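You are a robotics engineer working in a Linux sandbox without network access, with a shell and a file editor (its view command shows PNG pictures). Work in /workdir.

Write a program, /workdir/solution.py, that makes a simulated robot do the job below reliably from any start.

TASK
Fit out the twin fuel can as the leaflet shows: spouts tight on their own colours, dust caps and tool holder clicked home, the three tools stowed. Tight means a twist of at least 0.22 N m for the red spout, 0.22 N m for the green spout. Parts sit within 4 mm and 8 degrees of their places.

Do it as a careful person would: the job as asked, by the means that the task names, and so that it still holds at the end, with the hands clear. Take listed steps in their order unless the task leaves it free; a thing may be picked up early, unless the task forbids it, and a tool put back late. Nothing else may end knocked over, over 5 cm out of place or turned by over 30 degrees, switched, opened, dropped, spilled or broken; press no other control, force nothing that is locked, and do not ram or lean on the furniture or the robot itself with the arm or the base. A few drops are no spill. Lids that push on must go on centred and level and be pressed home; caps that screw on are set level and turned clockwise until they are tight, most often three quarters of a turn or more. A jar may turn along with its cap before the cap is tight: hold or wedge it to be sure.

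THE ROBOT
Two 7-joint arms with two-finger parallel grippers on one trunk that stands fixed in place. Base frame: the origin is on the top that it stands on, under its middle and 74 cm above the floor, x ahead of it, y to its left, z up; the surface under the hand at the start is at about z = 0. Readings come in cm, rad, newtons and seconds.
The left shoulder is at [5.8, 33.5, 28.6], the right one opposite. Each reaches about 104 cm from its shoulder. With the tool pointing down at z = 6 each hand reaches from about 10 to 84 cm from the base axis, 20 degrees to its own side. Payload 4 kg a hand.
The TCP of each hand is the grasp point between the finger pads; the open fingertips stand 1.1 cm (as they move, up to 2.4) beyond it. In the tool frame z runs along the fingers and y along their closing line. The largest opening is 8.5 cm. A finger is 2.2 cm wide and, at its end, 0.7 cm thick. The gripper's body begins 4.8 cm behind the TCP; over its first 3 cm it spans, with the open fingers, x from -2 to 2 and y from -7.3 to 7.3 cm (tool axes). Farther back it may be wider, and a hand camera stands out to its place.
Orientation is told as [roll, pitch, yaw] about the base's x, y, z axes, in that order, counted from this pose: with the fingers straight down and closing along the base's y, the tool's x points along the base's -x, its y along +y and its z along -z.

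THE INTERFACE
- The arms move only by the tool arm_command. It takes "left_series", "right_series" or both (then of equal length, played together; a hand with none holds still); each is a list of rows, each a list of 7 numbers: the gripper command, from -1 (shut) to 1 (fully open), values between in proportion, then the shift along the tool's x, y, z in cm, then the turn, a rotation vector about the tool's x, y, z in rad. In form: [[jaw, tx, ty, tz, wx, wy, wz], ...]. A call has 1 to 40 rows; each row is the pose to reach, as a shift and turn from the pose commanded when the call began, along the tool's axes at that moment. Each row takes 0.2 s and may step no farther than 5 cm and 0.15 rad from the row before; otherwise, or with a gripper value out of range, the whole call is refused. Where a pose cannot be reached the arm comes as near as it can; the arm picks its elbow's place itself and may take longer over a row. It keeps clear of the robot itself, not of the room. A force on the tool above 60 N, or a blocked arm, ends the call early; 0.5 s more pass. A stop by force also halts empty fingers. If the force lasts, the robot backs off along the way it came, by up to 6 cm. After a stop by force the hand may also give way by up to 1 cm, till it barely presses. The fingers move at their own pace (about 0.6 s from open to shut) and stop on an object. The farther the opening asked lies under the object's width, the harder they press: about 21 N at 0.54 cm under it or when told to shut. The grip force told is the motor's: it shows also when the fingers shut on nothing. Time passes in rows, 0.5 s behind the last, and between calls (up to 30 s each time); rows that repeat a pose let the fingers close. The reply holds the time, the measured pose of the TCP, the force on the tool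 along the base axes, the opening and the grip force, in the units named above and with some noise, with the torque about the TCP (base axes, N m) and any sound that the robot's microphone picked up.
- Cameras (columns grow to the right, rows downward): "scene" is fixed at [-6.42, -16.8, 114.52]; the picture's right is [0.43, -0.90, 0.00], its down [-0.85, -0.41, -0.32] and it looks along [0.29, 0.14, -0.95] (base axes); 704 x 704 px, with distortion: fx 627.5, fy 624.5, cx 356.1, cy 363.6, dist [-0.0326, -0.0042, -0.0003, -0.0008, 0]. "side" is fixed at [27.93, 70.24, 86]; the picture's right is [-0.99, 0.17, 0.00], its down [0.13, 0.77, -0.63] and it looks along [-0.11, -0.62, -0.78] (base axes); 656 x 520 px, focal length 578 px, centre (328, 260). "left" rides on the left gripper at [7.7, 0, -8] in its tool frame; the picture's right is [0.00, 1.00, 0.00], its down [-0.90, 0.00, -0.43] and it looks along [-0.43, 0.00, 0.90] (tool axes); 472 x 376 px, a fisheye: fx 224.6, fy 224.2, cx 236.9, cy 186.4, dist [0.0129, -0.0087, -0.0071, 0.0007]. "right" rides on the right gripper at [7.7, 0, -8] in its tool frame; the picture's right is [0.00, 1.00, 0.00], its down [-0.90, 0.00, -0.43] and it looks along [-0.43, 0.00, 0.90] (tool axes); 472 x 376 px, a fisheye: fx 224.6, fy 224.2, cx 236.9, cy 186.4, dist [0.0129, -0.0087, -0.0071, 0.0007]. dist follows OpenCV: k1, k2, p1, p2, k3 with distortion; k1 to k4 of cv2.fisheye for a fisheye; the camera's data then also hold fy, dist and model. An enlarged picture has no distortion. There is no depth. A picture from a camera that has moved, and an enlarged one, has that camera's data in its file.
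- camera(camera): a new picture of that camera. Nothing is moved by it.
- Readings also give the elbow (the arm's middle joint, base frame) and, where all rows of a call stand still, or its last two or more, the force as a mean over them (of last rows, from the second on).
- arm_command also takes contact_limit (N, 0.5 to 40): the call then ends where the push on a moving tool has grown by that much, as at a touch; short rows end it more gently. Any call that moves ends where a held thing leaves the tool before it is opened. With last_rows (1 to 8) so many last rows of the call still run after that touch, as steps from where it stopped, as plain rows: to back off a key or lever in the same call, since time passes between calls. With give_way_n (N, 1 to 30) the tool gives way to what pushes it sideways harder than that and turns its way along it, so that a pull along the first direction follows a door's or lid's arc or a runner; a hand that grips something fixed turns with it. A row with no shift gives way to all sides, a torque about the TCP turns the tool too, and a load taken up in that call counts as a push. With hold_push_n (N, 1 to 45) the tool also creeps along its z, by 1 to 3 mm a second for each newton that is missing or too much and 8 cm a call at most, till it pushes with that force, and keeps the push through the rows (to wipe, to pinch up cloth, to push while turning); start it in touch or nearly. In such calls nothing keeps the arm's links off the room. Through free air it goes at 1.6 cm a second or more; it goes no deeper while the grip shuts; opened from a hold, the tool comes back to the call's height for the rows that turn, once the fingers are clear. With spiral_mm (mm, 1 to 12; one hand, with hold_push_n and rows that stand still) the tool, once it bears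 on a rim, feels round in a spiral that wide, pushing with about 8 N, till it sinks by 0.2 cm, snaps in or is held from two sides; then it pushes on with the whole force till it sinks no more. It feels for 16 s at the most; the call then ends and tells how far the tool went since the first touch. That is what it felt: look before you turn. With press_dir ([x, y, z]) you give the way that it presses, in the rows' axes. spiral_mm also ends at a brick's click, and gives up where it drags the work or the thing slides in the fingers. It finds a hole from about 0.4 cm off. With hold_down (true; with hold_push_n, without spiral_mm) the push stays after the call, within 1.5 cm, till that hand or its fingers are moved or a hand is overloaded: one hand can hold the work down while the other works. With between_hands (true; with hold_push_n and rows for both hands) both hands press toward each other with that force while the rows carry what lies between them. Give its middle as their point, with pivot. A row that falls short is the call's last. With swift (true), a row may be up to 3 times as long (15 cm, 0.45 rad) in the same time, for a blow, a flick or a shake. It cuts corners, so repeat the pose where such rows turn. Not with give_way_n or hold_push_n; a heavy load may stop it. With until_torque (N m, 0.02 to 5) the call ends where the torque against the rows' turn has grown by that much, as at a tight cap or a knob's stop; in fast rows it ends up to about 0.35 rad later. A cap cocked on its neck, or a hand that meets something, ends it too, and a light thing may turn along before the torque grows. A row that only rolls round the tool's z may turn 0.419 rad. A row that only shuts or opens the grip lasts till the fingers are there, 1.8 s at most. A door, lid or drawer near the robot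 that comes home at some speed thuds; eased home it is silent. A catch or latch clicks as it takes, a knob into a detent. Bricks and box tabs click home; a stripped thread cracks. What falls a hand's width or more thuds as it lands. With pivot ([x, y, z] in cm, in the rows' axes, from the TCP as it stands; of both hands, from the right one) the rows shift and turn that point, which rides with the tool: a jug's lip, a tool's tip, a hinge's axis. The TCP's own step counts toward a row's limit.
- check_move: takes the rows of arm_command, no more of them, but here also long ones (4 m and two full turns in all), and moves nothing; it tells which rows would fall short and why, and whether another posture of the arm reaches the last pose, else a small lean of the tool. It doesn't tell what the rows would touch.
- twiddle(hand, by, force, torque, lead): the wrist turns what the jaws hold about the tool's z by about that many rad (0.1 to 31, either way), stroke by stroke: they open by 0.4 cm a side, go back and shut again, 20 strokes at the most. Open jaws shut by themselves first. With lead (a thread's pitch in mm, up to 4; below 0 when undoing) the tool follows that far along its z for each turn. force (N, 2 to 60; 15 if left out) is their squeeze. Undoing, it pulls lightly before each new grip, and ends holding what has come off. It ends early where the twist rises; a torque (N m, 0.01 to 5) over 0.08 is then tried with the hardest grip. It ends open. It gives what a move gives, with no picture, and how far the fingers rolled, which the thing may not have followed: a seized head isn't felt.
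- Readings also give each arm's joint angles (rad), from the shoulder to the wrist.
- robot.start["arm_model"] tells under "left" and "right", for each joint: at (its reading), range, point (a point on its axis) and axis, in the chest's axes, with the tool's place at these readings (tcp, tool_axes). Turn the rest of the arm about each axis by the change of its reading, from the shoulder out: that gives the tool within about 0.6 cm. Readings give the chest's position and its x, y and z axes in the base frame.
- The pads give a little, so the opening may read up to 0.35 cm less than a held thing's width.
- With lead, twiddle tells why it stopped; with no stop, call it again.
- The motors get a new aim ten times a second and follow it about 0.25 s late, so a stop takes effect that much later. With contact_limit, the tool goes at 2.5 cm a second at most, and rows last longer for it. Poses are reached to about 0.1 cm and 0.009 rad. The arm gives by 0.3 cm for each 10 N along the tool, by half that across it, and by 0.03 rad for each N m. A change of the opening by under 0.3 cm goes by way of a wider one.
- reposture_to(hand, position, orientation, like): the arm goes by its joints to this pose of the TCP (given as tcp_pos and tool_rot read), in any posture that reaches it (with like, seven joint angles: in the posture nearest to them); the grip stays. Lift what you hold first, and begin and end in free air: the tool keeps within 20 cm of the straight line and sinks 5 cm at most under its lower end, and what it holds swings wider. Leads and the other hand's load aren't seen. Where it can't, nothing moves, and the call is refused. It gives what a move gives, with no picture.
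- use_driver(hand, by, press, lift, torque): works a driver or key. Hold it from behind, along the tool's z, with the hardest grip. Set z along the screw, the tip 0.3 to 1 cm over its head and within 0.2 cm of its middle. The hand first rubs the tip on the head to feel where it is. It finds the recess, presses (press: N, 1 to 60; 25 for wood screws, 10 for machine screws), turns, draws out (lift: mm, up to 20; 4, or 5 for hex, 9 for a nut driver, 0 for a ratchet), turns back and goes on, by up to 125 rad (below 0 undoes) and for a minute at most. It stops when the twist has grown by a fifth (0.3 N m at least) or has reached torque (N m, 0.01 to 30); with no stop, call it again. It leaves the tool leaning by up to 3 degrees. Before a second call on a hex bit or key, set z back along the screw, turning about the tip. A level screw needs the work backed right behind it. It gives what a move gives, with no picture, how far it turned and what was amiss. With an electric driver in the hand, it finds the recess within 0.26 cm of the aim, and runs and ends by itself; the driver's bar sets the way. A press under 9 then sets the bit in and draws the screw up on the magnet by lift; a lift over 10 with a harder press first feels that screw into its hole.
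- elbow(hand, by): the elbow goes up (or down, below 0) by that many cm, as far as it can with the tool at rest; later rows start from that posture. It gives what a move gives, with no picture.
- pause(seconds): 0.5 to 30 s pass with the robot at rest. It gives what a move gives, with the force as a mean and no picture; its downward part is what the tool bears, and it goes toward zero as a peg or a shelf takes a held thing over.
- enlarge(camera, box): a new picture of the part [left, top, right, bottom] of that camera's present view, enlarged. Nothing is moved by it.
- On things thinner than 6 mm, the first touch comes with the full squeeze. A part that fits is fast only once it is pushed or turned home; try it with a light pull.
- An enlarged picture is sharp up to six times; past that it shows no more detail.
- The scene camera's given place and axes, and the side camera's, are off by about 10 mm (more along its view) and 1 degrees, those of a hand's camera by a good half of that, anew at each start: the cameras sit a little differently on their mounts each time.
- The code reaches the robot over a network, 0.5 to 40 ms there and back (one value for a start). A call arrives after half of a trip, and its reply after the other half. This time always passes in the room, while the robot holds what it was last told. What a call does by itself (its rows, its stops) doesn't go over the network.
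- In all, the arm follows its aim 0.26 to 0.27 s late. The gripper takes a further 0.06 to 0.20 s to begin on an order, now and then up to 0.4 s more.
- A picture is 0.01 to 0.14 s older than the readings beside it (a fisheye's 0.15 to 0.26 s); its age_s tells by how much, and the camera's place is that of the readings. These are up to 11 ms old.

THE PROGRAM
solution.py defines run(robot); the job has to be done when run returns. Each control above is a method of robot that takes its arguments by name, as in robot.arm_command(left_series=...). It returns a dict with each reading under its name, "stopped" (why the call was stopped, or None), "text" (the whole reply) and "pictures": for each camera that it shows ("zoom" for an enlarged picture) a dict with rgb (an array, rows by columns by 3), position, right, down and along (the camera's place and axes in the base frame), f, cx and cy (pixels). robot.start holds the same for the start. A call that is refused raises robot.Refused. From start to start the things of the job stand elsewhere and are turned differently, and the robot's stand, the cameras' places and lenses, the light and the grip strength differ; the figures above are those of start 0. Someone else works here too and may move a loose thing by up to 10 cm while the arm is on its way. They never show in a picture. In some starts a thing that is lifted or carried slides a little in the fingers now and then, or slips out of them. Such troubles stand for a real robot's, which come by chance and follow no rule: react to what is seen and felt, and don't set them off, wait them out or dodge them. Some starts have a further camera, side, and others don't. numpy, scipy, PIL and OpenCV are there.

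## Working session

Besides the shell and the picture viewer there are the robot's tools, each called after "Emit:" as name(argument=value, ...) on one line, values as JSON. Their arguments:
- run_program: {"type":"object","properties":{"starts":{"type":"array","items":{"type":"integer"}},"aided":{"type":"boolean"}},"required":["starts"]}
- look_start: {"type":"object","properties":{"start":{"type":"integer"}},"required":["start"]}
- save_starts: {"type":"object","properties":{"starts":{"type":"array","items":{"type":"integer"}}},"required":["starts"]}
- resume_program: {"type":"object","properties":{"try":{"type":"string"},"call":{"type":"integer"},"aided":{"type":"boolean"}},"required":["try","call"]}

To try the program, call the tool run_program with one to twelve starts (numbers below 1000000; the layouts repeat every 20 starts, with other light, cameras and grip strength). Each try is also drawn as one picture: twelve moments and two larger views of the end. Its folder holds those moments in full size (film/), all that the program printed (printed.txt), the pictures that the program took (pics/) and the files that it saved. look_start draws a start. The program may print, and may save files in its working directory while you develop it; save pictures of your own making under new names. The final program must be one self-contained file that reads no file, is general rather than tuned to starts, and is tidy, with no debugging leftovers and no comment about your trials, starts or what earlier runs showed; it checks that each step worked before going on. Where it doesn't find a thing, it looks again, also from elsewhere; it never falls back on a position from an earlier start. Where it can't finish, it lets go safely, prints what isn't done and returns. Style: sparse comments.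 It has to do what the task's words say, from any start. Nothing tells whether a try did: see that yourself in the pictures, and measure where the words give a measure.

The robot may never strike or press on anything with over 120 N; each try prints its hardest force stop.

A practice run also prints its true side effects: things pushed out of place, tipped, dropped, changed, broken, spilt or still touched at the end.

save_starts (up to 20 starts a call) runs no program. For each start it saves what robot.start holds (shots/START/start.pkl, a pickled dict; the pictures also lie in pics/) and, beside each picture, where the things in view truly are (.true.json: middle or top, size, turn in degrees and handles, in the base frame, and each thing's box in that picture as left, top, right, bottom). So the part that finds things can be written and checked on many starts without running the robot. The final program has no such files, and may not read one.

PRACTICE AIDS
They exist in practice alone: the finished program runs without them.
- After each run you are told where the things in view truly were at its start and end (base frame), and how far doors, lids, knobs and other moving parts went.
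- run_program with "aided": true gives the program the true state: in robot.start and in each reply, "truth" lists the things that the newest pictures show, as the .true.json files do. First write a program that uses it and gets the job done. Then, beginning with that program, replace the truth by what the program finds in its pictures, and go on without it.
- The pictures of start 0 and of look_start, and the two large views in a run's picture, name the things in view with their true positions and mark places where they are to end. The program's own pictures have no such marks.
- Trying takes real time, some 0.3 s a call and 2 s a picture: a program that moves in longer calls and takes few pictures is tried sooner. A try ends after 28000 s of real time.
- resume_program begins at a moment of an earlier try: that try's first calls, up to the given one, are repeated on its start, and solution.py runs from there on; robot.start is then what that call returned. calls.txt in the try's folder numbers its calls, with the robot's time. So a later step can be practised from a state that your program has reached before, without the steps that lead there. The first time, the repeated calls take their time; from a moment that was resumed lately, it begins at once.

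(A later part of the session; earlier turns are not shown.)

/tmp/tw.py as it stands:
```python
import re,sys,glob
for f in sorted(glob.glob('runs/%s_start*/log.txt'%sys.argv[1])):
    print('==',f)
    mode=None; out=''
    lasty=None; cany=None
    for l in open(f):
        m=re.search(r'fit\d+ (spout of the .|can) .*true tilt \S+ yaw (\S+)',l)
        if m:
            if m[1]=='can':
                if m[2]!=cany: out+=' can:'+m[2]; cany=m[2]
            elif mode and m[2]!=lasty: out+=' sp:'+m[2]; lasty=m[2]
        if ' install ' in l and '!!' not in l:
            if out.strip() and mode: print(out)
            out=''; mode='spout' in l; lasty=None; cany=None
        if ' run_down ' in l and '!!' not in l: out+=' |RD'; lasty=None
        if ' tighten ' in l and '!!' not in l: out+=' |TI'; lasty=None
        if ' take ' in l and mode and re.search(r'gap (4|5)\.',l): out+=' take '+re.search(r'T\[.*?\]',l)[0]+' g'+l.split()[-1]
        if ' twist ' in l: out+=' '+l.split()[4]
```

Emit:
run_program(starts=[100,101,107,110,111,115,116,117,105,103,113,118], aided=true)

```text
start 100: the program ran to its end; ended at 1650 s after 1046 calls; force stops 0; side effects: none; picture: runs/035_start100/film.png
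truly, at the start (base frame, cm): twin fuel can middle [34.5, 6.7, 10.8], turned -89.0 degrees; sealing ring middle [20.8, 37.9, 1.5], turned -91.0 degrees; neck strainer middle [47.4, 36.4, 1.8], turned -81.0 degrees; sealing ring middle [20.6, 29.5, 1.5], turned -91.0 degrees; neck strainer middle [41.7, 31.0, 2.2], turned 103.0 degrees; pocket wedge middle [25.0, -30.3, 2.0], turned -87.0 degrees; timber crayon middle [24.3, -23.9, 2.0], turned -87.0 degrees; black plug spanner middle [27.1, -16.5, 1.5], turned -87.0 degrees; red spout middle [13.7, 12.8, 5.0], turned -86.0 degrees; red dust cap middle [45.9, -3.6, 1.1], turned -90.0 degrees; green spout middle [19.0, 5.6, 5.0], turned 79.0 degrees; green dust cap middle [46.6, 7.0, 1.1], turned -110.0 degrees; tool holder middle [36.4, -27.4, 5.3], turned -96.0 degrees; fuel can leaflet middle [58.1, -33.0, 13.3], turned -90.0 degrees; beige tool tray middle [31.5, -23.4, 0.8], turned -87.0 degrees; blue fittings tray middle [29.6, 33.5, 0.6], turned -91.0 degrees
truly, at the end (base frame, cm): twin fuel can middle [35.3, 6.6, 10.8], turned -97.0 degrees; sealing ring middle [35.0, -2.7, 17.1], turned -177.0 degrees; neck strainer middle [35.0, -2.7, 18.2], turned 168.0 degrees; sealing ring middle [37.3, 15.6, 17.1], turned -129.0 degrees; neck strainer middle [37.3, 15.5, 18.2], turned 49.0 degrees; pocket wedge middle [26.7, 7.5, 17.0], turned -97.0 degrees; timber crayon middle [26.1, 3.2, 16.8], turned 7.0 degrees; black plug spanner middle [27.4, 12.7, 17.2], turned -97.0 degrees; red spout middle [37.3, 15.6, 22.4], turned -163.0 degrees; red dust cap middle [37.3, 15.6, 26.9], turned -100.0 degrees; green spout middle [35.1, -2.7, 22.4], turned 115.0 degrees; green dust cap middle [35.1, -2.7, 26.9],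 turned -136.0 degrees; tool holder middle [27.1, 7.6, 13.4], turned -97.0 degrees
The can is fitted out.

start 101: the program ran to its end; ended at 1613 s after 1022 calls; force stops 0; side effects: none; picture: runs/035_start101/film.png
truly, at the start (base frame, cm): twin fuel can middle [32.9, 1.2, 10.8], turned 30.0 degrees; sealing ring middle [27.7, 31.7, 1.5], turned -90.0 degrees; neck strainer middle [45.3, 19.9, 2.2], turned 120.0 degrees; sealing ring middle [27.7, 23.3, 1.5], turned -90.0 degrees; neck strainer middle [16.8, 34.3, 1.8], turned -44.0 degrees; pocket wedge middle [29.7, -36.1, 2.0], turned -90.0 degrees; timber crayon middle [29.4, -29.7, 2.0], turned -90.0 degrees; black plug spanner middle [32.6, -22.4, 1.5], turned -90.0 degrees; red spout middle [58.5, 7.8, 5.0], turned -163.0 degrees; red dust cap middle [47.5, 35.2, 1.5], turned 123.0 degrees; green spout middle [55.4, 37.3, 5.0], turned 6.0 degrees; green dust cap middle [62.0, 22.6, 1.1], turned -113.0 degrees; tool holder middle [46.7, -30.9, 5.3], turned -90.0 degrees; blue fittings tray middle [36.6, 27.5, 0.6], turned -90.0 degrees; beige tool tray middle [36.6, -29.5, 0.8], turned -90.0 degrees; fuel can leaflet middle [63.1, -38.0, 13.3], turned -90.0 degrees
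truly, at the end (base frame, cm): twin fuel can middle [32.7, 1.6, 10.8], turned 22.0 degrees; sealing ring middle [40.9, 5.8, 17.1], turned -117.0 degrees; neck strainer middle [23.9, -0.9, 18.2], turned 81.0 degrees; sealing ring middle [23.9, -1.1, 17.1], turned -142.0 degrees; neck strainer middle [41.0, 5.7, 18.2], turned -127.0 degrees; pocket wedge middle [36.0, -6.5, 17.0], turned -158.0 degrees; timber crayon middle [40.1, -4.8, 16.8], turned -144.0 degrees; black plug spanner middle [31.2, -8.4, 17.2], turned 22.0 degrees; red spout middle [23.9, -1.0, 22.4], turned -147.0 degrees; red dust cap middle [23.9, -1.0, 26.9], turned 80.0 degrees; green spout middle [41.0, 5.8, 22.4], turned -24.0 degrees; green dust cap middle [41.0, 5.8, 26.9], turned -126.0 degrees; tool holder middle [35.8, -6.1, 13.4], turned 21.0 degrees
The can is fitted out.

start 107: the program ran to its end; ended at 1654 s after 1038 calls; force stops 0; side effects: none; picture: runs/035_start107/film.png
truly, at the start (base frame, cm): twin fuel can middle [50.9, 4.4, 10.8], turned -90.0 degrees; sealing ring middle [19.7, 36.8, 1.5], turned -85.0 degrees; neck strainer middle [36.0, 40.1, 2.2], turned -166.0 degrees; sealing ring middle [20.4, 28.4, 1.5], turned -85.0 degrees; neck strainer middle [50.2, 26.9, 1.8], turned -19.0 degrees; pocket wedge middle [24.7, -31.1, 2.0], turned -90.0 degrees; timber crayon middle [24.4, -24.7, 2.0], turned -90.0 degrees; black plug spanner middle [27.5, -17.4, 1.5], turned -90.0 degrees; red spout middle [49.1, 35.7, 5.0], turned 24.0 degrees; red dust cap middle [33.7, 0.9, 1.1], turned -88.0 degrees; green spout middle [24.6, 0.2, 5.0], turned 146.0 degrees; green dust cap middle [13.2, 14.6, 1.1], turned 110.0 degrees; tool holder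 middle [41.6, -25.9, 5.3], turned -90.0 degrees; fuel can leaflet middle [57.4, -32.1, 13.3], turned -90.0 degrees; beige tool tray middle [31.6, -24.5, 0.8], turned -90.0 degrees; blue fittings tray middle [28.9, 33.3, 0.6], turned -85.0 degrees
truly, at the end (base frame, cm): twin fuel can middle [51.8, 4.7, 10.8], turned -98.0 degrees; sealing ring middle [54.0, 13.8, 17.1], turned -107.0 degrees; neck strainer middle [51.5, -4.5, 18.2], turned -114.0 degrees; sealing ring middle [51.4, -4.5, 17.1], turned -173.0 degrees; neck strainer middle [54.0, 13.7, 18.2], turned -26.0 degrees; pocket wedge middle [43.2, 6.1, 17.0], turned 82.0 degrees; timber crayon middle [42.7, 1.6, 16.8], turned -85.0 degrees; black plug spanner middle [44.0, 11.0, 17.2], turned -97.0 degrees; red spout middle [54.0, 13.7, 22.4], turned 9.0 degrees; red dust cap middle [54.0, 13.7, 26.9], turned -83.0 degrees; green spout middle [51.4, -4.5, 22.4], turned -175.0 degrees; green dust cap middle [51.4, -4.5, 26.9], turned 80.0 degrees; tool holder middle [43.6, 5.9, 13.4], turned -98.0 degrees
The can is fitted out.

start 110: the program ran to its end; ended at 1680 s after 1052 calls; force stops 0; side effects: none; picture: runs/035_start110/film.png
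truly, at the start (base frame, cm): twin fuel can middle [17.4, -0.3, 10.8], turned -85.0 degrees; sealing ring middle [27.7, 31.7, 1.5], turned -90.0 degrees; neck strainer middle [19.8, 20.1, 1.8], turned -136.0 degrees; sealing ring middle [27.7, 23.3, 1.5], turned -90.0 degrees; neck strainer middle [19.8, 39.1, 1.8], turned 97.0 degrees; pocket wedge middle [29.7, -36.1, 2.0], turned -90.0 degrees; timber crayon middle [29.4, -29.7, 2.0], turned -90.0 degrees; black plug spanner middle [32.6, -22.4, 1.5], turned -90.0 degrees; red spout middle [57.5, 9.6, 5.0], turned -88.0 degrees; red dust cap middle [45.1, 24.6, 1.5], turned 79.0 degrees; green spout middle [40.3, -1.4, 5.0], turned 73.0 degrees; green dust cap middle [35.5, 21.0, 1.5], turned -174.0 degrees; tool holder middle [46.7, -30.9, 5.3], turned -90.0 degrees; beige tool tray middle [36.6, -29.5, 0.8], turned -90.0 degrees; fuel can leaflet middle [63.1, -38.0, 13.3], turned -90.0 degrees; blue fittings tray middle [36.6, 27.5, 0.6], turned -90.0 degrees
truly, at the end (base frame, cm): twin fuel can middle [17.6, -0.2, 10.8], turned -86.0 degrees; sealing ring middle [17.7, 9.1, 17.1], turned -57.0 degrees; neck strainer middle [17.8, 9.0, 18.2], turned -128.0 degrees; sealing ring middle [19.1, -9.3, 17.1], turned -103.0 degrees; neck strainer middle [19.1, -9.2, 18.2], turned 158.0 degrees; pocket wedge middle [8.8, -0.7, 17.0], turned 94.0 degrees; timber crayon middle [9.3, -5.2, 16.8], turned 18.0 degrees; black plug spanner middle [8.6, 4.3, 17.2], turned -86.0 degrees; red spout middle [17.8, 9.0, 22.4], turned -18.0 degrees; red dust cap middle [17.8, 9.0, 26.9], turned 115.0 degrees; green spout middle [19.1, -9.3, 22.4], turned 30.0 degrees; green dust cap middle [19.1, -9.3, 26.9], turned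 -148.0 degrees; tool holder middle [9.3, -0.8, 13.4], turned -86.0 degrees
The can is fitted out.

start 111: the program ran to its end; ended at 1647 s after 1032 calls; force stops 0; side effects: none; picture: runs/035_start111/film.png
truly, at the start (base frame, cm): twin fuel can middle [26.0, -4.9, 10.8], turned -88.0 degrees; sealing ring middle [17.7, 26.7, 1.5], turned -90.0 degrees; neck strainer middle [9.6, 7.0, 1.8], turned 129.0 degrees; sealing ring middle [17.7, 18.3, 1.5], turned -90.0 degrees; neck strainer middle [29.4, 27.4, 2.2], turned 49.0 degrees; pocket wedge middle [19.8, -42.3, 2.0], turned -90.0 degrees; timber crayon middle [19.3, -35.9, 2.0], turned -90.0 degrees; black plug spanner middle [22.5, -28.6, 1.5], turned -90.0 degrees; red spout middle [36.8, 19.8, 5.4], turned 105.0 degrees; red dust cap middle [13.2, -2.5, 1.1], turned 79.0 degrees; green spout middle [40.3, 0.1, 5.0], turned 164.0 degrees; green dust cap middle [45.3, 7.5, 1.1], turned -135.0 degrees; tool holder middle [46.0, -12.1, 4.9], turned -69.0 degrees; fuel can leaflet middle [53.1, -43.0, 13.3], turned -90.0 degrees; beige tool tray middle [26.6, -35.7, 0.8], turned -90.0 degrees
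truly, at the end (base frame, cm): twin fuel can middle [25.7, -4.9, 10.8], turned -99.0 degrees; sealing ring middle [28.1, 4.0, 17.1], turned -115.0 degrees; neck strainer middle [25.1, -14.1, 18.2], turned 19.0 degrees; sealing ring middle [25.1, -14.1, 17.1], turned -116.0 degrees; neck strainer middle [28.2, 4.1, 18.2], turned 14.0 degrees; pocket wedge middle [17.2, -3.4, 17.0], turned 81.0 degrees; timber crayon middle [16.5, -7.8, 16.8], turned 5.0 degrees; black plug spanner middle [18.1, 1.6, 17.2], turned -100.0 degrees; red spout middle [28.1, 4.0, 22.4], turned 118.0 degrees; red dust cap middle [28.1, 4.0, 26.9], turned 154.0 degrees; green spout middle [25.1, -14.1, 22.4], turned 105.0 degrees; green dust cap middle [25.1, -14.1, 26.9], turned 176.0 degrees; tool holder middle [17.6, -3.5, 13.4], turned -100.0 degrees; blue t-shirt middle [34.6, 59.6, 0.2]
The can is fitted out.

start 115: the program ran to its end; ended at 1709 s after 1083 calls; force stops 0; side effects: none; picture: runs/035_start115/film.png
truly, at the start (base frame, cm): twin fuel can middle [30.1, 5.2, 10.8], turned -89.0 degrees; sealing ring middle [17.7, 36.7, 1.5], turned -90.0 degrees; neck strainer middle [10.2, 23.9, 1.8], turned 9.0 degrees; sealing ring middle [17.7, 28.3, 1.5], turned -90.0 degrees; neck strainer middle [30.5, 38.8, 2.2], turned -100.0 degrees; pocket wedge middle [19.7, -31.1, 2.0], turned -90.0 degrees; timber crayon middle [19.4, -24.7, 2.0], turned -90.0 degrees; black plug spanner middle [22.6, -17.4, 1.5], turned -90.0 degrees; red spout middle [42.8, 18.0, 5.0], turned 110.0 degrees; red dust cap middle [28.8, 44.3, 1.1], turned 103.0 degrees; green spout middle [13.9, 17.0, 5.0], turned 99.0 degrees; green dust cap middle [45.0, 40.3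, 1.1], turned 15.0 degrees; tool holder middle [33.5, -30.9, 5.3], turned 144.0 degrees; fuel can leaflet middle [53.0, -33.8, 13.3], turned -89.0 degrees; blue fittings tray middle [26.6, 32.5, 0.6], turned -90.0 degrees; beige tool tray middle [26.6, -24.5, 0.8], turned -90.0 degrees
truly, at the end (base frame, cm): twin fuel can middle [30.1, 5.4, 10.8], turned -108.0 degrees; sealing ring middle [33.9, 13.8, 17.1], turned -139.0 degrees; neck strainer middle [28.1, -3.7, 18.2], turned -38.0 degrees; sealing ring middle [28.1, -3.6, 17.1], turned -139.0 degrees; neck strainer middle [33.9, 13.8, 18.2], turned -133.0 degrees; pocket wedge middle [21.9, 8.1, 17.0], turned -109.0 degrees; timber crayon middle [20.4, 3.7, 16.8], turned -3.0 degrees; black plug spanner middle [23.5, 12.9, 17.2], turned -108.0 degrees; red spout middle [33.9, 13.8, 22.4], turned 114.0 degrees; red dust cap middle [33.9, 13.8, 26.9], turned 85.0 degrees; green spout middle [28.1, -3.6, 22.4], turned 57.0 degrees; green dust cap middle [28.1, -3.6, 26.9], turned -16.0 degrees; tool holder middle [22.3, 8.0, 13.4], turned -108.0 degrees; blue t-shirt middle [34.6, 69.6, 0.2]
The can is fitted out.

start 116: the program ran to its end; ended at 1754 s after 1097 calls; force stops 0; side effects: none; picture: runs/035_start116/film.png
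truly, at the start (base frame, cm): twin fuel can middle [31.6, 3.5, 10.8], turned -85.0 degrees; sealing ring middle [19.9, 38.1, 1.5], turned -92.0 degrees; neck strainer middle [57.2, 12.7, 1.8], turned -169.0 degrees; sealing ring middle [19.5, 29.7, 1.5], turned -92.0 degrees; neck strainer middle [18.0, 10.5, 1.8], turned -129.0 degrees; pocket wedge middle [24.7, -31.1, 2.0], turned -90.0 degrees; timber crayon middle [24.4, -24.7, 2.0], turned -90.0 degrees; black plug spanner middle [27.5, -17.4, 1.5], turned -90.0 degrees; red spout middle [17.0, 18.3, 5.0], turned -13.0 degrees; red dust cap middle [43.9, 11.5, 1.1], turned 117.0 degrees; green spout middle [49.7, 35.7, 5.0], turned 130.0 degrees; green dust cap middle [50.4, 11.8, 1.1], turned 133.0 degrees; tool holder middle [41.0, -27.8, 5.3], turned -69.0 degrees; fuel can leaflet middle [58.1, -33.0, 13.3], turned -90.0 degrees; blue fittings tray middle [28.6, 33.5, 0.6], turned -92.0 degrees; beige tool tray middle [31.6, -24.5, 0.8], turned -90.0 degrees
truly, at the end (base frame, cm): twin fuel can middle [31.9, 3.4, 10.8], turned -87.0 degrees; sealing ring middle [32.3, 12.7, 17.1], turned -121.0 degrees; neck strainer middle [33.3, -5.6, 18.2], turned -167.0 degrees; sealing ring middle [33.4, -5.7, 17.1], turned -122.0 degrees; neck strainer middle [32.2, 12.6, 18.2], turned -153.0 degrees; pocket wedge middle [23.2, 3.0, 17.0], turned 93.0 degrees; timber crayon middle [23.5, -1.5, 16.8], turned -162.0 degrees; black plug spanner middle [23.0, 8.0, 17.2], turned -86.0 degrees; red spout middle [32.2, 12.7, 22.4], turned -52.0 degrees; red dust cap middle [32.2, 12.7, 26.9], turned 121.0 degrees; green spout middle [33.3, -5.7, 22.4], turned 35.0 degrees; green dust cap middle [33.3, -5.7,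 26.9], turned 86.0 degrees; tool holder middle [23.7, 2.9, 13.4], turned -87.0 degrees
Trying again: the dust cap of the green side is not where it was
Trying again: the wedge is not where it was
The can is fitted out.

start 117: the program ran to its end; ended at 1626 s after 1022 calls; force stops 0; side effects: none; picture: runs/035_start117/film.png
truly, at the start (base frame, cm): twin fuel can middle [36.8, 12.2, 10.8], turned -87.0 degrees; sealing ring middle [27.7, 41.7, 1.5], turned -90.0 degrees; neck strainer middle [18.1, 35.8, 1.8], turned -165.0 degrees; sealing ring middle [27.7, 33.3, 1.5], turned -90.0 degrees; neck strainer middle [54.5, 38.8, 1.8], turned -2.0 degrees; pocket wedge middle [29.4, -27.4, 2.0], turned -90.0 degrees; timber crayon middle [29.1, -20.9, 2.0], turned -90.0 degrees; black plug spanner middle [32.3, -13.7, 1.5], turned -90.0 degrees; red spout middle [40.9, 44.3, 5.4], turned -2.0 degrees; red dust cap middle [23.9, 19.6, 1.1], turned -92.0 degrees; green spout middle [54.0, 6.9, 5.0], turned -75.0 degrees; green dust cap middle [37.4, 35.8, 1.5], turned 61.0 degrees; tool holder middle [45.0, -26.5, 5.3], turned 104.0 degrees; beige tool tray middle [36.3, -20.8, 0.8], turned -91.0 degrees; fuel can leaflet middle [63.1, -28.0, 13.3], turned -90.0 degrees; blue fittings tray middle [36.6, 37.5, 0.6], turned -90.0 degrees
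truly, at the end (base frame, cm): twin fuel can middle [37.0, 12.2, 10.8], turned -89.0 degrees; sealing ring middle [37.7, 21.5, 17.1], turned -86.0 degrees; neck strainer middle [37.7, 21.4, 18.2], turned 148.0 degrees; sealing ring middle [38.2, 3.0, 17.1], turned -104.0 degrees; neck strainer middle [38.1, 3.1, 18.2], turned -13.0 degrees; pocket wedge middle [28.3, 12.0, 17.0], turned 92.0 degrees; timber crayon middle [28.5, 7.6, 16.8], turned 17.0 degrees; black plug spanner middle [28.1, 17.1, 17.2], turned -88.0 degrees; red spout middle [37.6, 21.4, 22.4], turned -18.0 degrees; red dust cap middle [37.6, 21.4, 26.9], turned -88.0 degrees; green spout middle [38.1, 3.0, 22.4], turned -82.0 degrees; green dust cap middle [38.1, 3.0, 26.9], turned 62.0 degrees; tool holder middle [28.7, 12.0, 13.4], turned -88.0 degrees
The can is fitted out.

start 105: the program ran to its end; ended at 1733 s after 1068 calls; force stops 0; side effects: none; picture: runs/035_start105/film.png
truly, at the start (base frame, cm): twin fuel can middle [23.6, 11.0, 10.8], turned 33.0 degrees; sealing ring middle [27.7, 41.7, 1.5], turned -90.0 degrees; neck strainer middle [56.9, 40.5, 1.8], turned 18.0 degrees; sealing ring middle [27.7, 33.3, 1.5], turned -90.0 degrees; neck strainer middle [34.5, 38.2, 2.2], turned 73.0 degrees; pocket wedge middle [29.7, -26.1, 2.0], turned -90.0 degrees; timber crayon middle [29.4, -19.7, 2.0], turned -90.0 degrees; black plug spanner middle [32.5, -12.4, 1.5], turned -90.0 degrees; red spout middle [43.0, 41.6, 5.4], turned 162.0 degrees; red dust cap middle [22.2, 32.3, 1.6], turned -90.0 degrees; green spout middle [65.1, 35.5, 5.0], turned -105.0 degrees; green dust cap middle [56.4, 13.4, 1.1], turned -153.0 degrees; tool holder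 middle [45.1, -24.8, 5.3], turned -117.0 degrees; beige tool tray middle [36.6, -19.5, 0.8], turned -90.0 degrees; blue fittings tray middle [36.6, 37.5, 0.6], turned -90.0 degrees
truly, at the end (base frame, cm): twin fuel can middle [23.2, 11.5, 10.8], turned 19.0 degrees; sealing ring middle [31.6, 15.2, 17.1], turned -117.0 degrees; neck strainer middle [14.1, 9.3, 18.2], turned -8.0 degrees; sealing ring middle [14.2, 9.3, 17.1], turned -120.0 degrees; neck strainer middle [31.6, 15.2, 18.2], turned 49.0 degrees; pocket wedge middle [26.0, 3.2, 17.0], turned -161.0 degrees; timber crayon middle [30.1, 4.8, 16.8], turned -57.0 degrees; black plug spanner middle [21.2, 1.5, 17.2], turned 19.0 degrees; red spout middle [14.2, 9.3, 22.4], turned 108.0 degrees; red dust cap middle [14.2, 9.3, 26.9], turned -79.0 degrees; green spout middle [31.6, 15.3, 22.4], turned -101.0 degrees; green dust cap middle [31.6, 15.3, 26.9], turned -173.0 degrees; tool holder middle [25.8, 3.6, 13.4], turned 19.0 degrees
The can is fitted out.

start 103: the program ran to its end; ended at 2075 s after 1259 calls; force stops 0; side effects: none; picture: runs/035_start103/film.png
truly, at the start (base frame, cm): twin fuel can middle [34.1, 0.3, 10.8], turned 115.0 degrees; sealing ring middle [17.7, 31.7, 1.5], turned -90.0 degrees; neck strainer middle [17.6, 5.6, 1.8], turned 176.0 degrees; sealing ring middle [17.7, 23.3, 1.5], turned -90.0 degrees; neck strainer middle [16.7, -11.7, 1.8], turned 52.0 degrees; pocket wedge middle [20.2, -36.8, 2.0], turned -88.0 degrees; timber crayon middle [19.6, -30.4, 2.0], turned -88.0 degrees; black plug spanner middle [22.5, -23.0, 1.5], turned -88.0 degrees; red spout middle [26.4, 34.7, 5.4], turned 137.0 degrees; red dust cap middle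 [35.0, 38.8, 1.1], turned -101.0 degrees; green spout middle [15.2, 12.1, 5.0], turned -6.0 degrees; green dust cap middle [26.5, 24.4, 1.5], turned 111.0 degrees; tool holder middle [37.6, -27.9, 5.3], turned -107.0 degrees; fuel can leaflet middle [53.1, -38.0, 13.3], turned -90.0 degrees; beige tool tray middle [26.8, -30.0, 0.8], turned -88.0 degrees; blue fittings tray middle [26.6, 27.5, 0.6], turned -90.0 degrees
truly, at the end (base frame, cm): twin fuel can middle [33.7, 0.2, 10.8], turned 114.0 degrees; sealing ring middle [29.2, 8.3, 17.1], turned -121.0 degrees; neck strainer middle [36.5, -8.6, 18.2], turned 152.0 degrees; sealing ring middle [36.5, -8.6, 17.1], turned -128.0 degrees; neck strainer middle [29.3, 8.3, 18.2], turned 129.0 degrees; pocket wedge middle [41.7, 3.7, 17.0], turned 114.0 degrees; timber crayon middle [39.9, 7.9, 16.8], turned -143.0 degrees; black plug spanner middle [43.6, -1.0, 17.2], turned 114.0 degrees; red spout middle [36.5, -8.6, 22.4], turned 109.0 degrees; red dust cap middle [36.5, -8.6, 26.9], turned -125.0 degrees; green spout middle [29.2, 8.3, 22.4], turned -55.0 degrees; green dust cap middle [29.2, 8.3, 26.9], turned 65.0 degrees; tool holder middle [41.2, 3.5, 13.4], turned 114.0 degrees; blue t-shirt middle [34.6, 64.6, 0.2]
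Trying again: the strainer of the green side is not where it was
Trying again: the spout of the red side does not come tight
Trying again: the fingers touched on the way to the dust cap of the red side
Trying again: the fingers touched on the way to the dust cap of the red side
Trying again: the dust cap of the red side does not click home
The can is fitted out.

start 113: the program ran to its end; ended at 1588 s after 999 calls; force stops 0; side effects: none; picture: runs/035_start113/film.png
truly, at the start (base frame, cm): twin fuel can middle [30.5, 3.7, 10.8], turned 88.0 degrees; sealing ring middle [27.7, 36.7, 1.5], turned -90.0 degrees; neck strainer middle [45.6, 25.7, 2.2], turned 144.0 degrees; sealing ring middle [27.7, 28.3, 1.5], turned -90.0 degrees; neck strainer middle [53.2, 15.4, 1.8], turned 85.0 degrees; pocket wedge middle [29.7, -31.1, 2.0], turned -90.0 degrees; timber crayon middle [29.4, -24.7, 2.0], turned -90.0 degrees; black plug spanner middle [32.6, -17.4, 1.5], turned -90.0 degrees; red spout middle [54.9, 33.4, 5.0], turned 123.0 degrees; red dust cap middle [44.6, 11.5, 1.1], turned 24.0 degrees; green spout middle [15.8, 36.4, 5.0], turned 132.0 degrees; green dust cap middle [31.5, 20.6, 1.1], turned 69.0 degrees; tool holder middle [42.2, -30.4, 5.3], turned -102.0 degrees; beige tool tray middle [36.6, -24.5, 0.8], turned -90.0 degrees; fuel can leaflet middle [63.1, -33.0, 13.3], turned -90.0 degrees; blue fittings tray middle [36.6, 32.5, 0.6], turned -90.0 degrees
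truly, at the end (base frame, cm): twin fuel can middle [30.0, 3.7, 10.8], turned 84.0 degrees; sealing ring middle [30.1, 13.0, 17.1], turned -142.0 degrees; neck strainer middle [28.2, -5.3, 18.2], turned 165.0 degrees; sealing ring middle [28.2, -5.3, 17.1], turned -79.0 degrees; neck strainer middle [30.0, 12.9, 18.2], turned 142.0 degrees; pocket wedge middle [38.6, 2.9, 17.0], turned 84.0 degrees; timber crayon middle [39.1, 7.3, 16.8], turned -171.0 degrees; black plug spanner middle [38.1, -2.3, 17.2], turned 84.0 degrees; red spout middle [28.1, -5.3, 22.4], turned 9.0 degrees; red dust cap middle [28.1, -5.3, 26.9], turned -29.0 degrees; green spout middle [30.1, 13.0, 22.4], turned 67.0 degrees; green dust cap middle [30.1, 13.0, 26.9], turned 159.0 degrees; tool holder middle [38.2, 2.9, 13.4], turned 84.0 degrees
The can is fitted out.

start 118: the program ran to its end; ended at 1605 s after 997 calls; force stops 0; side effects: none; picture: runs/035_start118/film.png
truly, at the start (base frame, cm): twin fuel can middle [19.9, 0.9, 10.8], turned -84.0 degrees; sealing ring middle [27.7, 31.7, 1.5], turned -90.0 degrees; neck strainer middle [20.5, 28.3, 1.8], turned -49.0 degrees; sealing ring middle [27.7, 23.3, 1.5], turned -90.0 degrees; neck strainer middle [50.4, 1.1, 1.8], turned -94.0 degrees; pocket wedge middle [30.2, -35.4, 2.0], turned -88.0 degrees; timber crayon middle [29.6, -29.0, 2.0], turned -88.0 degrees; black plug spanner middle [32.5, -21.7, 1.5], turned -88.0 degrees; red spout middle [62.5, 27.0, 5.0], turned 31.0 degrees; red dust cap middle [43.4, 9.8, 1.1], turned 131.0 degrees; green spout middle [52.7, 12.7, 5.0], turned -24.0 degrees; green dust cap middle [34.8, 20.0, 1.5], turned -148.0 degrees; tool holder middle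 [39.1, -4.5, 4.9], turned -4.0 degrees; beige tool tray middle [36.8, -28.6, 0.8], turned -88.0 degrees; fuel can leaflet middle [63.1, -38.0, 13.3], turned -90.0 degrees; blue fittings tray middle [36.6, 27.5, 0.6], turned -90.0 degrees
truly, at the end (base frame, cm): twin fuel can middle [18.8, 1.1, 10.8], turned -92.0 degrees; sealing ring middle [19.4, -8.2, 17.1], turned -75.0 degrees; neck strainer middle [20.1, 10.3, 18.2], turned -103.0 degrees; sealing ring middle [20.0, 10.3, 17.1], turned -91.0 degrees; neck strainer middle [19.5, -8.0, 18.2], turned -51.0 degrees; pocket wedge middle [10.2, 1.4, 17.0], turned 89.0 degrees; timber crayon middle [10.1, -3.3, 16.8], turned 14.0 degrees; black plug spanner middle [10.3, 6.4, 17.2], turned -92.0 degrees; red spout middle [20.0, 10.2, 22.4], turned -39.0 degrees; red dust cap middle [20.0, 10.2, 26.9], turned 132.0 degrees; green spout middle [19.5, -8.1, 22.4], turned -84.0 degrees; green dust cap middle [19.5, -8.1, 26.9], turned -29.0 degrees; tool holder middle [10.6, 1.3, 13.4], turned -92.0 degrees
The can is fitted out.
```

```bash
cd /workdir && python /tmp/tw.py 035 | sed -E 's/take T\[[^]]*\]//' | awk '/^==/{print; next} {print}' | cut -c1-330 | python -c "
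import sys,re
for l in sys.stdin:
    print(l.rstrip())
" | head -60
```

```text
== runs/035_start100/log.txt
 sp:-86.0 sp:-148.0 can:-89.0 |RD sp:-148.0 |TI sp:-152.0  g24.8 0.31 0.32 0.37 0.43 0.25 0.12 0.48 0.50 0.37 0.51 can:-90.0 sp:-157.0
 sp:79.0 sp:78.0 sp:131.0 can:-90.0 |RD sp:131.0 |TI sp:125.0  g24.4 0.40 0.03 0.27 0.10 0.54 0.17 0.38 0.28 0.54 0.07 0.25 0.20 0.38 0.19 0.23 0.39 0.35 0.44 0.33 0.11 can:-97.0 sp:115.0
== runs/035_start101/log.txt
 sp:-163.0 sp:-164.0 sp:-130.0 can:30.0 |RD sp:-131.0 |TI sp:-130.0  g26.6 0.09 -0.05 0.18 0.03 0.30 -0.07 0.35 -0.04 0.34 0.49 0.37 0.39 can:28.0 sp:-141.0
 sp:6.0 sp:-9.0 can:28.0 |RD sp:-9.0 |TI sp:-9.0  g26.8 0.11 0.13 0.20 0.14 0.22 -0.03 0.36 0.37 0.35 0.35 0.47 -0.02 0.35 0.03 0.36 0.11 0.49 0.39 0.33 -0.09 can:22.0 sp:-23.0
== runs/035_start103/log.txt
 sp:137.0 sp:119.0 can:115.0 |RD sp:119.0 |TI sp:121.0  g24.7 0.08 -0.03 0.10 -0.04 0.11 0.15 0.22 0.01 0.34 -0.02 0.23 0.05 0.30 0.17 0.24 -0.03 0.18 0.14 0.13 0.10
 can:115.0 sp:112.0 |RD sp:112.0 |TI sp:112.0  g24.8 0.58 0.43 0.61 0.01 can:114.0 sp:109.0
 sp:-6.0 sp:-47.0 can:114.0 |RD sp:-47.0 |TI sp:-51.0  g25.0 0.19 0.15 0.26 -0.16 0.27 0.12 0.16 0.39 0.49 0.07 0.16 0.08 0.33 0.48 0.60 0.29 can:111.0 sp:-58.0
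== runs/035_start105/log.txt
 sp:162.0 sp:129.0 can:32.0 |RD sp:129.0 |TI sp:129.0  g35.8 0.12 0.18 0.24 0.14 0.27 0.31 0.32 0.13 0.42 -0.00 -0.02 -0.29 0.31 -0.02 0.37 0.28 0.55 0.23 0.33 0.21 can:29.0 sp:118.0
 sp:-105.0 sp:-82.0 can:29.0 |RD sp:-82.0 |TI sp:-85.0  g35.8 0.06 0.11 0.23 -0.13 0.21 -0.07 0.46 0.40 0.26 0.08 0.21 -0.17 0.49 0.11 0.22 -0.04 0.24 0.43 0.33 0.00 can:19.0 sp:-101.0
== runs/035_start107/log.txt
 sp:24.0 sp:25.0 can:-90.0 |RD sp:25.0 |TI sp:22.0  g44.2 0.35 0.01 0.41 0.41 0.57 0.53 can:-91.0 sp:17.0
 sp:146.0 sp:147.0 sp:-158.0 can:-91.0 |RD sp:-158.0 |TI sp:-159.0  g43.6 0.03 0.01 0.24 0.14 0.15 0.04 0.58 -0.11 0.06 0.59 0.22 0.61 0.18 0.43 0.61 0.13 0.49 0.20 0.45 0.46 can:-98.0 sp:-175.0
== runs/035_start110/log.txt
 sp:-88.0 sp:-10.0 can:-85.0 |RD sp:-10.0 |TI sp:-11.0  g22.6 0.19 -0.01 0.30 0.31 0.37 -0.06 0.32 0.40 0.39 0.10 0.25 0.03 0.06 -0.05 0.13 0.14 0.01 -0.23 0.27 0.04 sp:-17.0
 sp:73.0 sp:39.0 can:-85.0 |RD sp:39.0 |TI sp:37.0  g21.3 0.03 0.25 0.18 0.19 0.19 0.15 0.30 0.02 0.21 0.30 0.25 0.29 0.31 0.38 0.53 0.14 0.51 0.52 can:-86.0 sp:30.0
== runs/035_start111/log.txt
 sp:105.0 sp:138.0 can:-88.0 |RD sp:138.0 |TI sp:132.0  g35.6 0.21 -0.17 0.60 0.30 0.55 -0.15 0.35 0.50 0.65 0.43 can:-94.0 sp:123.0
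 sp:164.0 sp:119.0 can:-94.0 |RD sp:119.0 |TI sp:113.0  g35.7 0.42 0.11 0.09 -0.19 0.47 0.31 0.35 -0.36 0.39 0.35 0.45 0.35 can:-99.0 sp:106.0
== runs/035_start113/log.txt
 sp:123.0 sp:21.0 can:88.0 sp:20.0 |RD sp:20.0 |TI sp:20.0  g35.1 0.06 0.07 0.21 0.19 0.26 0.26 0.42 0.30 0.52 0.45 can:87.0 sp:12.0
 sp:132.0 sp:78.0 can:87.0 |RD sp:79.0 |TI sp:73.0  g35.8 0.22 0.40 0.35 0.31 0.27 0.56 0.21 0.53 can:84.0 sp:67.0
== runs/035_start115/log.txt
 sp:110.0 sp:143.0 can:-89.0 sp:142.0 |RD sp:142.0 |TI sp:141.0  g38.3 0.17 0.21 0.28 0.30 0.31 -0.15 0.42 0.25 0.57 0.27 -0.05 0.26 0.38 0.25 0.44 -0.17 0.59 -0.33 0.45 0.42 can:-98.0 sp:124.0
 sp:99.0 sp:77.0 can:-98.0 |RD sp:76.0 |TI sp:73.0  g38.8 0.32 0.28 0.42 0.43 0.14 0.07 0.20 0.33 0.35 0.01 -0.09 0.24 0.29 0.18 0.15 0.50 0.15 0.08 0.50 0.64 can:-109.0 sp:57.0
== runs/035_start116/log.txt
 sp:-13.0 sp:-43.0 can:-85.0 |RD sp:-43.0 |TI sp:-45.0  g40.3 0.07 0.09 0.32 0.29 0.35 0.34 0.47 0.28 0.54 0.53 can:-86.0 sp:-51.0
 sp:130.0 sp:44.0 can:-86.0 |RD sp:44.0 |TI sp:38.0  g40.7 0.45 0.20 0.58 0.60 sp:36.0
== runs/035_start117/log.txt
 sp:-2.0 sp:-8.0 can:-87.0 |RD sp:-8.0 |TI sp:-13.0  g33.6 0.15 -0.14 0.42 0.46 0.35 0.53 can:-88.0 sp:-17.0
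 sp:-75.0 sp:-74.0 can:-88.0 |RD sp:-74.0 |TI sp:-81.0  g33.6 0.45 0.11 0.41 0.38 0.37 0.36 sp:-82.0
== runs/035_start118/log.txt
 sp:31.0 sp:-22.0 can:-84.0 |RD sp:-23.0 |TI sp:-26.0  g36.5 0.33 0.44 0.32 0.00 0.69 -0.03 0.28 -0.08 0.36 -0.09 0.32 0.10 0.09 0.64 0.52 0.51 can:-90.0 sp:-38.0
 sp:-24.0 sp:-75.0 can:-90.0 |RD sp:-75.0 |TI sp:-76.0  g37.1 0.15 0.14 0.07 -0.17 0.15 0.23 0.47 -0.21 0.49 0.42 0.49 0.41 can:-91.0 sp:-84.0
```

```bash
cd /workdir && awk '/install dust cap of the red/{f=1} /install dust cap of the green/{f=0} f' runs/035_start103/log.txt | sed -E 's/^ *([0-9]+) +[0-9]+ +[0-9]+/\1/; s/the commanded pose now.*//' | cut -c1-175
```

```text
697  install dust cap of the red side
697   locate dust cap of the red side
697   fetch dust cap of the red side
697    choose left lean -15 w 2.5 open 4.5 cost 1.8
702     fit147 dust cap of th v1 sup 0.87 n 100 mid [34.93 38.73  1.12] tilt 0.1  moved 0.12 err [-0.07 -0.07  0.02] true tilt 0 yaw -101.0
702     fit148 dust cap of th v1 sup 0.87 n 100 mid [34.93 38.73  1.11] tilt 0.1  moved 0.00 err [-0.07 -0.07  0.01] true tilt 0 yaw -101.0
705     fit149 dust cap of th v1 sup 0.89 n 100 mid [34.91 38.73  1.15] tilt 0.1  moved 0.04 err [-0.09 -0.07  0.05] true tilt 0 yaw -101.0
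705     fit150 dust cap of th v2 sup 0.93 n 200 mid [34.92 38.75  1.17] tilt 0.1  moved 0.04 err [-0.08 -0.05  0.07] true tilt 0 yaw -101.0
706    arm_command ["stopped in row 9 (left hand): the force on the tool changed by as much as was asked; 
706    !! fetch the fingers touched on the way to the dust cap of the red side
706   !! install the fingers touched on the way to the dust cap of the red side
707  SNAP 707 dust cap of the red side
707  install dust cap of the red side
707   locate dust cap of the red side
707    inspect dust cap of the red side
714      fit151 dust cap of th v2 sup 0.91 n 190 mid [34.94 38.78  1.2 ] tilt 0.3  moved 0.04 err [-0.06 -0.02  0.1 ] true tilt 0 yaw -101.0
714      fit152 dust cap of th v2 sup 0.73 n 182 mid [34.94 38.77  0.98] tilt 179.7 x 177 z -23 moved 0.03 err [-0.06 -0.03 -0.12] true tilt 0 yaw -101.0
714   fetch dust cap of the red side
714    choose left lean 0 w 2.5 open 4.5 cost 2.1
719     fit153 dust cap of th v1 sup 0.90 n 92 mid [34.95 38.79  1.13] tilt 0.1  moved 0.07 err [-0.05 -0.01  0.03] true tilt 0 yaw -101.0
719     fit154 dust cap of th v1 sup 0.90 n 92 mid [34.95 38.79  1.13] tilt 0.1  moved 0.00 err [-0.05 -0.01  0.03] true tilt 0 yaw -101.0
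722     fit155 dust cap of th v1 sup 0.83 n 90 mid [34.92 38.83  1.13] tilt 0.1  moved 0.27 err [-0.08  0.03  0.03] true tilt 0 yaw -101.0
722     fit156 dust cap of th v2 sup 0.91 n 180 mid [34.93 38.76  1.23] tilt 0.1  moved 0.13 err [-0.07 -0.04  0.13] true tilt 0 yaw -101.0
725    arm_command ["stopped in row 9 (left hand): the force on the tool changed by as much as was asked; 
725    !! fetch the fingers touched on the way to the dust cap of the red side
725   !! install the fingers touched on the way to the dust cap of the red side
726  SNAP 726 dust cap of the red side
726  install dust cap of the red side
726   locate dust cap of the red side
726    inspect dust cap of the red side
733      fit157 dust cap of th v2 sup 0.91 n 189 mid [34.95 38.76  1.2 ] tilt 0.2  moved 0.04 err [-0.05 -0.04  0.1 ] true tilt 0 yaw -101.0
733      fit158 dust cap of th v2 sup 0.74 n 181 mid [34.95 38.76  0.99] tilt 179.8 x 174 z -74 moved 0.04 err [-0.05 -0.04 -0.11] true tilt 0 yaw -101.0
733   fetch dust cap of the red side
733    choose left lean 60 w 2.5 open 4.5 cost 1.2
739     fit159 dust cap of th v1 sup 0.89 n 80 mid [34.92 38.74  1.08] tilt 0.1  moved 0.13 err [-0.08 -0.06 -0.02] true tilt 0 yaw -101.0
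739     fit160 dust cap of th v1 sup 0.89 n 80 mid [34.92 38.74  1.08] tilt 0.1  moved 0.25 err [-0.08 -0.06 -0.02] true tilt 0 yaw -101.0
742     fit161 dust cap of th v1 sup 0.91 n 98 mid [34.91 38.75  1.11] tilt 0.1  moved 0.03 err [-0.09 -0.05  0.01] true tilt 0 yaw -101.0
742     fit162 dust cap of th v2 sup 0.95 n 178 mid [34.91 38.75  1.11] tilt 0.1  moved 0.00 err [-0.09 -0.05  0.01] true tilt 0 yaw -101.0
749    take l [35.03 40.05  2.15] tilt 60 F[0.58 0.13 1.9 ] T[-0.07 -0.03  0.  ] gap 2.43 q7 2.33 held [34.91 38.79  0.11] tilt 0.0 grip 25.2
753    lifted l [35.03 40.02 14.11] tilt 60 F[-0.04  0.02  0.17] T[ 0.    0.01 -0.02] gap 2.43 q7 2.24 held [34.91 38.76 12.07] tilt 0.1
754     fit163 dust cap of th v1 sup 0.85 n 87 mid [34.86 38.71 13.  ] tilt 0.2  moved 0.18 err [-0.04 -0.09 -0.1 ] true tilt 0 yaw -101.0
754     fit164 dust cap of th v1 sup 0.61 n 71 mid [34.83 38.36 13.  ] tilt 17.5  moved 0.44 err [-0.07 -0.44 -0.1 ] true tilt 0 yaw -101.0
754    feel [-1.25  0.05  2.25] l [35.03 40.02 14.11] tilt 60 F[-0.04  0.02  0.17] T[ 0.    0.01 -0.02] gap 2.43 q7 2.24 held [34.85 38.7  11.9 ] tilt 0.2
754   bring left dust cap of the red side .
758     fit165 dust cap of th v1 sup 0.74 n 91 mid [36.32 -8.84 32.71] tilt 4.6  moved 0.33 err [-0.08 -0.34 -0.49] true tilt 4 yaw -102.0
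758     fit166 dust cap of th v1 sup 0.40 n 92 mid [36.26 -9.23 32.34] tilt 6.1  moved 0.85 err [-0.14 -0.73 -0.86] true tilt 4 yaw -102.0
758    feel [-1.54  0.02  2.39] l [36.58 -7.46 34.14] tilt 60 F[ 0.35 -0.21 -0.14] T[ 0.    0.   -0.01] gap 2.47 q7 1.92 held [36.33 -8.75 31.62] tilt 4.6
760     fit167 can v2 sup 0.77 n 627 mid [32.85 -0.21 10.8 ] tilt 0.0 x 118 z -38 moved 0.40 err [-1.04 -0.48  7.07] true tilt 0 yaw 111.0
763     fit168 dust cap of th v1 sup 0.67 n 91 mid [36.33 -8.64 29.7 ] tilt 0.7  moved 0.07 err [-0.07 -0.34 -0.5 ] true tilt 8 yaw -102.0
763     fit169 dust cap of th v1 sup 0.67 n 90 mid [36.32 -8.65 29.69] tilt 0.8  moved 0.08 err [-0.08 -0.35 -0.51] true tilt 8 yaw -102.0
763    feel [-1.6   0.07  2.39] l [36.63 -7.19 31.07] tilt 65 F[ 0.05 -0.01  0.01] T[0.   0.01 0.04] gap 2.47 q7 2.15 held [36.32 -8.63 28.6 ] tilt 0.7
765     fit170 can v4 sup 0.72 n 1295 mid [32.84 -0.2  10.8 ] tilt 0.0 x 118 z -43 moved 0.02 err [-1.06 -0.47  7.12] true tilt 0 yaw 111.0
765    fit171 can v2 sup 0.75 n 614 mid [32.83 -0.18 10.85] tilt 0.1 x 118 z -68 moved 0.06 err [-1.07 -0.43  7.12] true tilt 0 yaw 111.0
770   brought l [36.68 -7.36 31.02] tilt 65 F[-1.   0.3 -1.1] T[-0.01  0.02  0.03] gap 2.47 q7 2.17 held [36.38 -8.82 28.56] tilt 0.2
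770   click left dust cap of the red side
779    ease_in -> . l [36.68 -7.2  29.26] tilt 65 F[-0.9  0.7  0.3] T[ 0.01  0.03 -0.02] gap 2.47 q7 2.23 held [36.39 -8.66 26.8 ] tilt 0.2
779    ease 0.09 0.09 0.07 0.12 0.08 0.09 0.08 0.06 0.10
780    lower -> -0.29 l [36.65 -7.34 28.02] tilt 65 F[ 0.8 -2.2  2.9] T[-0.01 -0.01 -0.02] gap 2.47 q7 2.28 held [36.36 -8.81 25.56] tilt 0.0
781    push 12 l [36.64 -7.36 27.89] tilt 65 F[ 0.76 -2.16 10.  ] T[-0.03 -0.01  0.05] gap 2.47 q7 2.30 held [36.34 -8.84 25.44] tilt 0.3
782    push 18 l [36.63 -7.36 27.83] tilt 66 F[ 0.49 -1.34 17.28] T[-0.11  0.02 -0.01] gap 2.47 q7 2.31 held [36.34 -8.85 25.39] tilt 0.6
783    push 1 l [36.65 -7.31 27.99] tilt 65 F[ 0.53 -2.79  3.12] T[-0.04 -0.03  0.01] gap 2.47 q7 2.28 held [36.36 -8.78 25.53] tilt 0.1
785    resists -> False l [36.7  -7.22 28.75] tilt 65 F[-0.7  0.5  0.3] T[-0.02  0.02 -0.01] gap 2.47 q7 2.25 held [36.41 -8.68 26.29] tilt 0.2
785    back_out left dust cap of the red side does not click home
786     !! back_out the dust cap of the red side does not click home
786    !! click the dust cap of the red side does not click home
786   !! install the dust cap of the red side does not click home
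786  SNAP 786 dust cap of the red side
786  install dust cap of the red side
786   set_down left dust cap of the red side
790    arm_command ["stopped in row 14 (left hand): the force on the tool changed by as much as was asked; 
793    let_go left
793   locate dust cap of the red side
793    inspect dust cap of the red side
801      fit172 dust cap of th v2 sup 0.89 n 200 mid [42.    8.16  1.15] tilt 0.2  moved 0.05 err [-0.1  -0.04  0.05] true tilt 0 yaw -107.0
801      fit173 dust cap of th v2 sup 0.75 n 192 mid [42.01  8.16  0.93] tilt 179.8 x -110 z -99 moved 0.03 err [-0.09 -0.04 -0.17] true tilt 0 yaw -107.0
801   fetch dust cap of the red side
801    choose left lean -30 w 2.5 open 4.5 cost 1.0
807     fit174 dust cap of th v1 sup 0.87 n 100 mid [42.05  8.13  1.09] tilt 0.1  moved 0.23 err [-0.05 -0.07 -0.01] true tilt 0 yaw -107.0
807     fit175 dust cap of th v1 sup 0.88 n 100 mid [42.05  8.13  1.09] tilt 0.1  moved 0.00 err [-0.05 -0.07 -0.01] true tilt 0 yaw -107.0
810     fit176 dust cap of th v1 sup 0.87 n 91 mid [42.05  8.08  1.07] tilt 0.2  moved 0.05 err [-0.05 -0.12 -0.03] true tilt 0 yaw -107.0
810     fit177 dust cap of th v2 sup 0.91 n 191 mid [42.05  8.14  1.1 ] tilt 0.2  moved 0.06 err [-0.05 -0.06  0.  ] true tilt 0 yaw -107.0
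819    take l [42.03  8.91  2.64] tilt 30 F[ 0.24 -0.4   0.45] T[0.   0.02 0.  ] gap 2.5 q7 -0.64 held [42.06  8.14 -0.01] tilt 0.1 grip 24.5
823    lifted l [42.03  8.9  14.63] tilt 30 F[-0.04  0.11 -0.13] T[0.   0.01 0.  ] gap 2.5 q7 -1.14 held [42.05  8.13 11.98] tilt 0.1
824     fit178 dust cap of th v1 sup 0.74 n 82 mid [42.02  8.15 13.12] tilt 0.1  moved 0.06 err [-0.08 -0.15  0.02] true tilt 0 yaw -107.0
824     fit179 dust cap of th v1 sup 0.74 n 82 mid [42.02  8.15 13.12] tilt 0.1  moved 0.06 err [-0.08 -0.15  0.02] true tilt 0 yaw -107.0
824    feel [ 0.65 -0.03  2.63] l [42.03  8.9  14.63] tilt 30 F[-0.04  0.11 -0.13] T[0.   0.01 0.  ] gap 2.5 q7 -1.14 held [42.02  8.15 12.02] tilt 0.1
824   bring left dust cap of the red side .
829     fit180 dust cap of th v1 sup 0.83 n 83 mid [36.39 -8.75 32.99] tilt 0.1  moved 0.04 err [-0.01 -0.05 -0.01] true tilt 0 yaw -125.0
829     fit181 dust cap of th v1 sup 0.83 n 83 mid [36.38 -8.76 32.99] tilt 0.1  moved 0.04 err [-0.02 -0.06 -0.01] true tilt 0 yaw -125.0
829    feel [ 0.63 -0.01  2.6 ] l [36.61 -8.04 34.46] tilt 30 F[-0.08 -0.09  0.01] T[0.   0.02 0.01] gap 2.5 q7 -1.76 held [36.39 -8.76 31.89] tilt 0.1
831     fit182 can v2 sup 0.91 n 1008 mid [33.48  0.08 10.8 ] tilt 0.0 x 114 z -48 moved 0.05 err [ 0.04 -0.07 -0.49] true tilt 0 yaw 114.0
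834     fit183 dust cap of th v1 sup 0.82 n 80 mid [36.35 -8.7  29.7 ] tilt 0.3  moved 0.03 err [-0.05 -0.1  -0.  ] true tilt 0 yaw -125.0
834     fit184 dust cap of th v1 sup 0.82 n 80 mid [36.35 -8.7  29.7 ] tilt 0.3  moved 0.03 err [-0.05 -0.1  -0.  ] true tilt 0 yaw -125.0
834    feel [0.66 0.   2.6 ] l [36.55 -8.01 31.18] tilt 30 F[ 0.3   0.2  -0.04] T[-0.01  0.01  0.03] gap 2.5 q7 -1.70 held [36.36 -8.7  28.6 ] tilt 0.3
836     fit185 can v4 sup 0.91 n 1923 mid [33.49  0.09 10.8 ] tilt 0.0 x 114 z -53 moved 0.01 err [ 0.04 -0.06 -0.47] true tilt 0 yaw 114.0
836    fit186 can v2 sup 0.89 n 418 mid [33.5   0.12 10.81] tilt 0.1 x 113 z -86 moved 0.04 err [ 0.05 -0.02 -0.52] true tilt 0 yaw 114.0
836   brought l [36.55 -8.01 31.18] tilt 30 F[ 0.3   0.2  -0.04] T[-0.01  0.01  0.03] gap 2.5 q7 -1.70 held [36.36 -8.7  28.6 ] tilt 0.3
836   click left dust cap of the red side
845    ease_in -> . l [36.47 -8.02 29.51] tilt 30 F[-0.1 -0.5  0.2] T[-0.03 -0.03  0.  ] gap 2.5 q7 -1.68 held [36.28 -8.71 26.93] tilt 0.2
845    ease 0.05 0.02 0.05 0.11 0.08 0.11 0.09 0.04 0.07
846     arm_command ["stopped in row 7 (left hand): the force on the tool changed by as much as was asked; 
846    lower -> 0.14 l [36.47 -8.03 28.57] tilt 30 F[ 0.2 -0.6  0. ] T[ 0.   -0.01  0.01] gap 2.5 q7 -1.66 held [36.27 -8.73 25.99] tilt 0.2
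847     arm_command ['heard: snap']
847    push 12 l [36.53 -8.01 28.46] tilt 30 F[-0.18  1.25  9.62] T[ 0.08  0.11 -0.06] gap 2.5 q7 -1.65 held [36.33 -8.72 25.88] tilt 0.5
850   let_go left
850   glance left dust cap of the red side
852     fit187 can v2 sup 0.90 n 831 mid [33.48  0.08 10.8 ] tilt 0.0 x 114 z -52 moved 0.02 err [ 0.04 -0.07 -0.5 ] true tilt 0 yaw 114.0
852    fit188 dust cap of th v2 sup 0.88 n 190 mid [36.3  -8.67 26.96] tilt 0.8  moved 0.05 err [-0.   -0.07  0.06] true tilt 0 yaw -125.0
852    sits True [0.   0.05 0.02] rot [0.18 0.82 0.  ]
852  SNAP 852 dust cap of the green side
```

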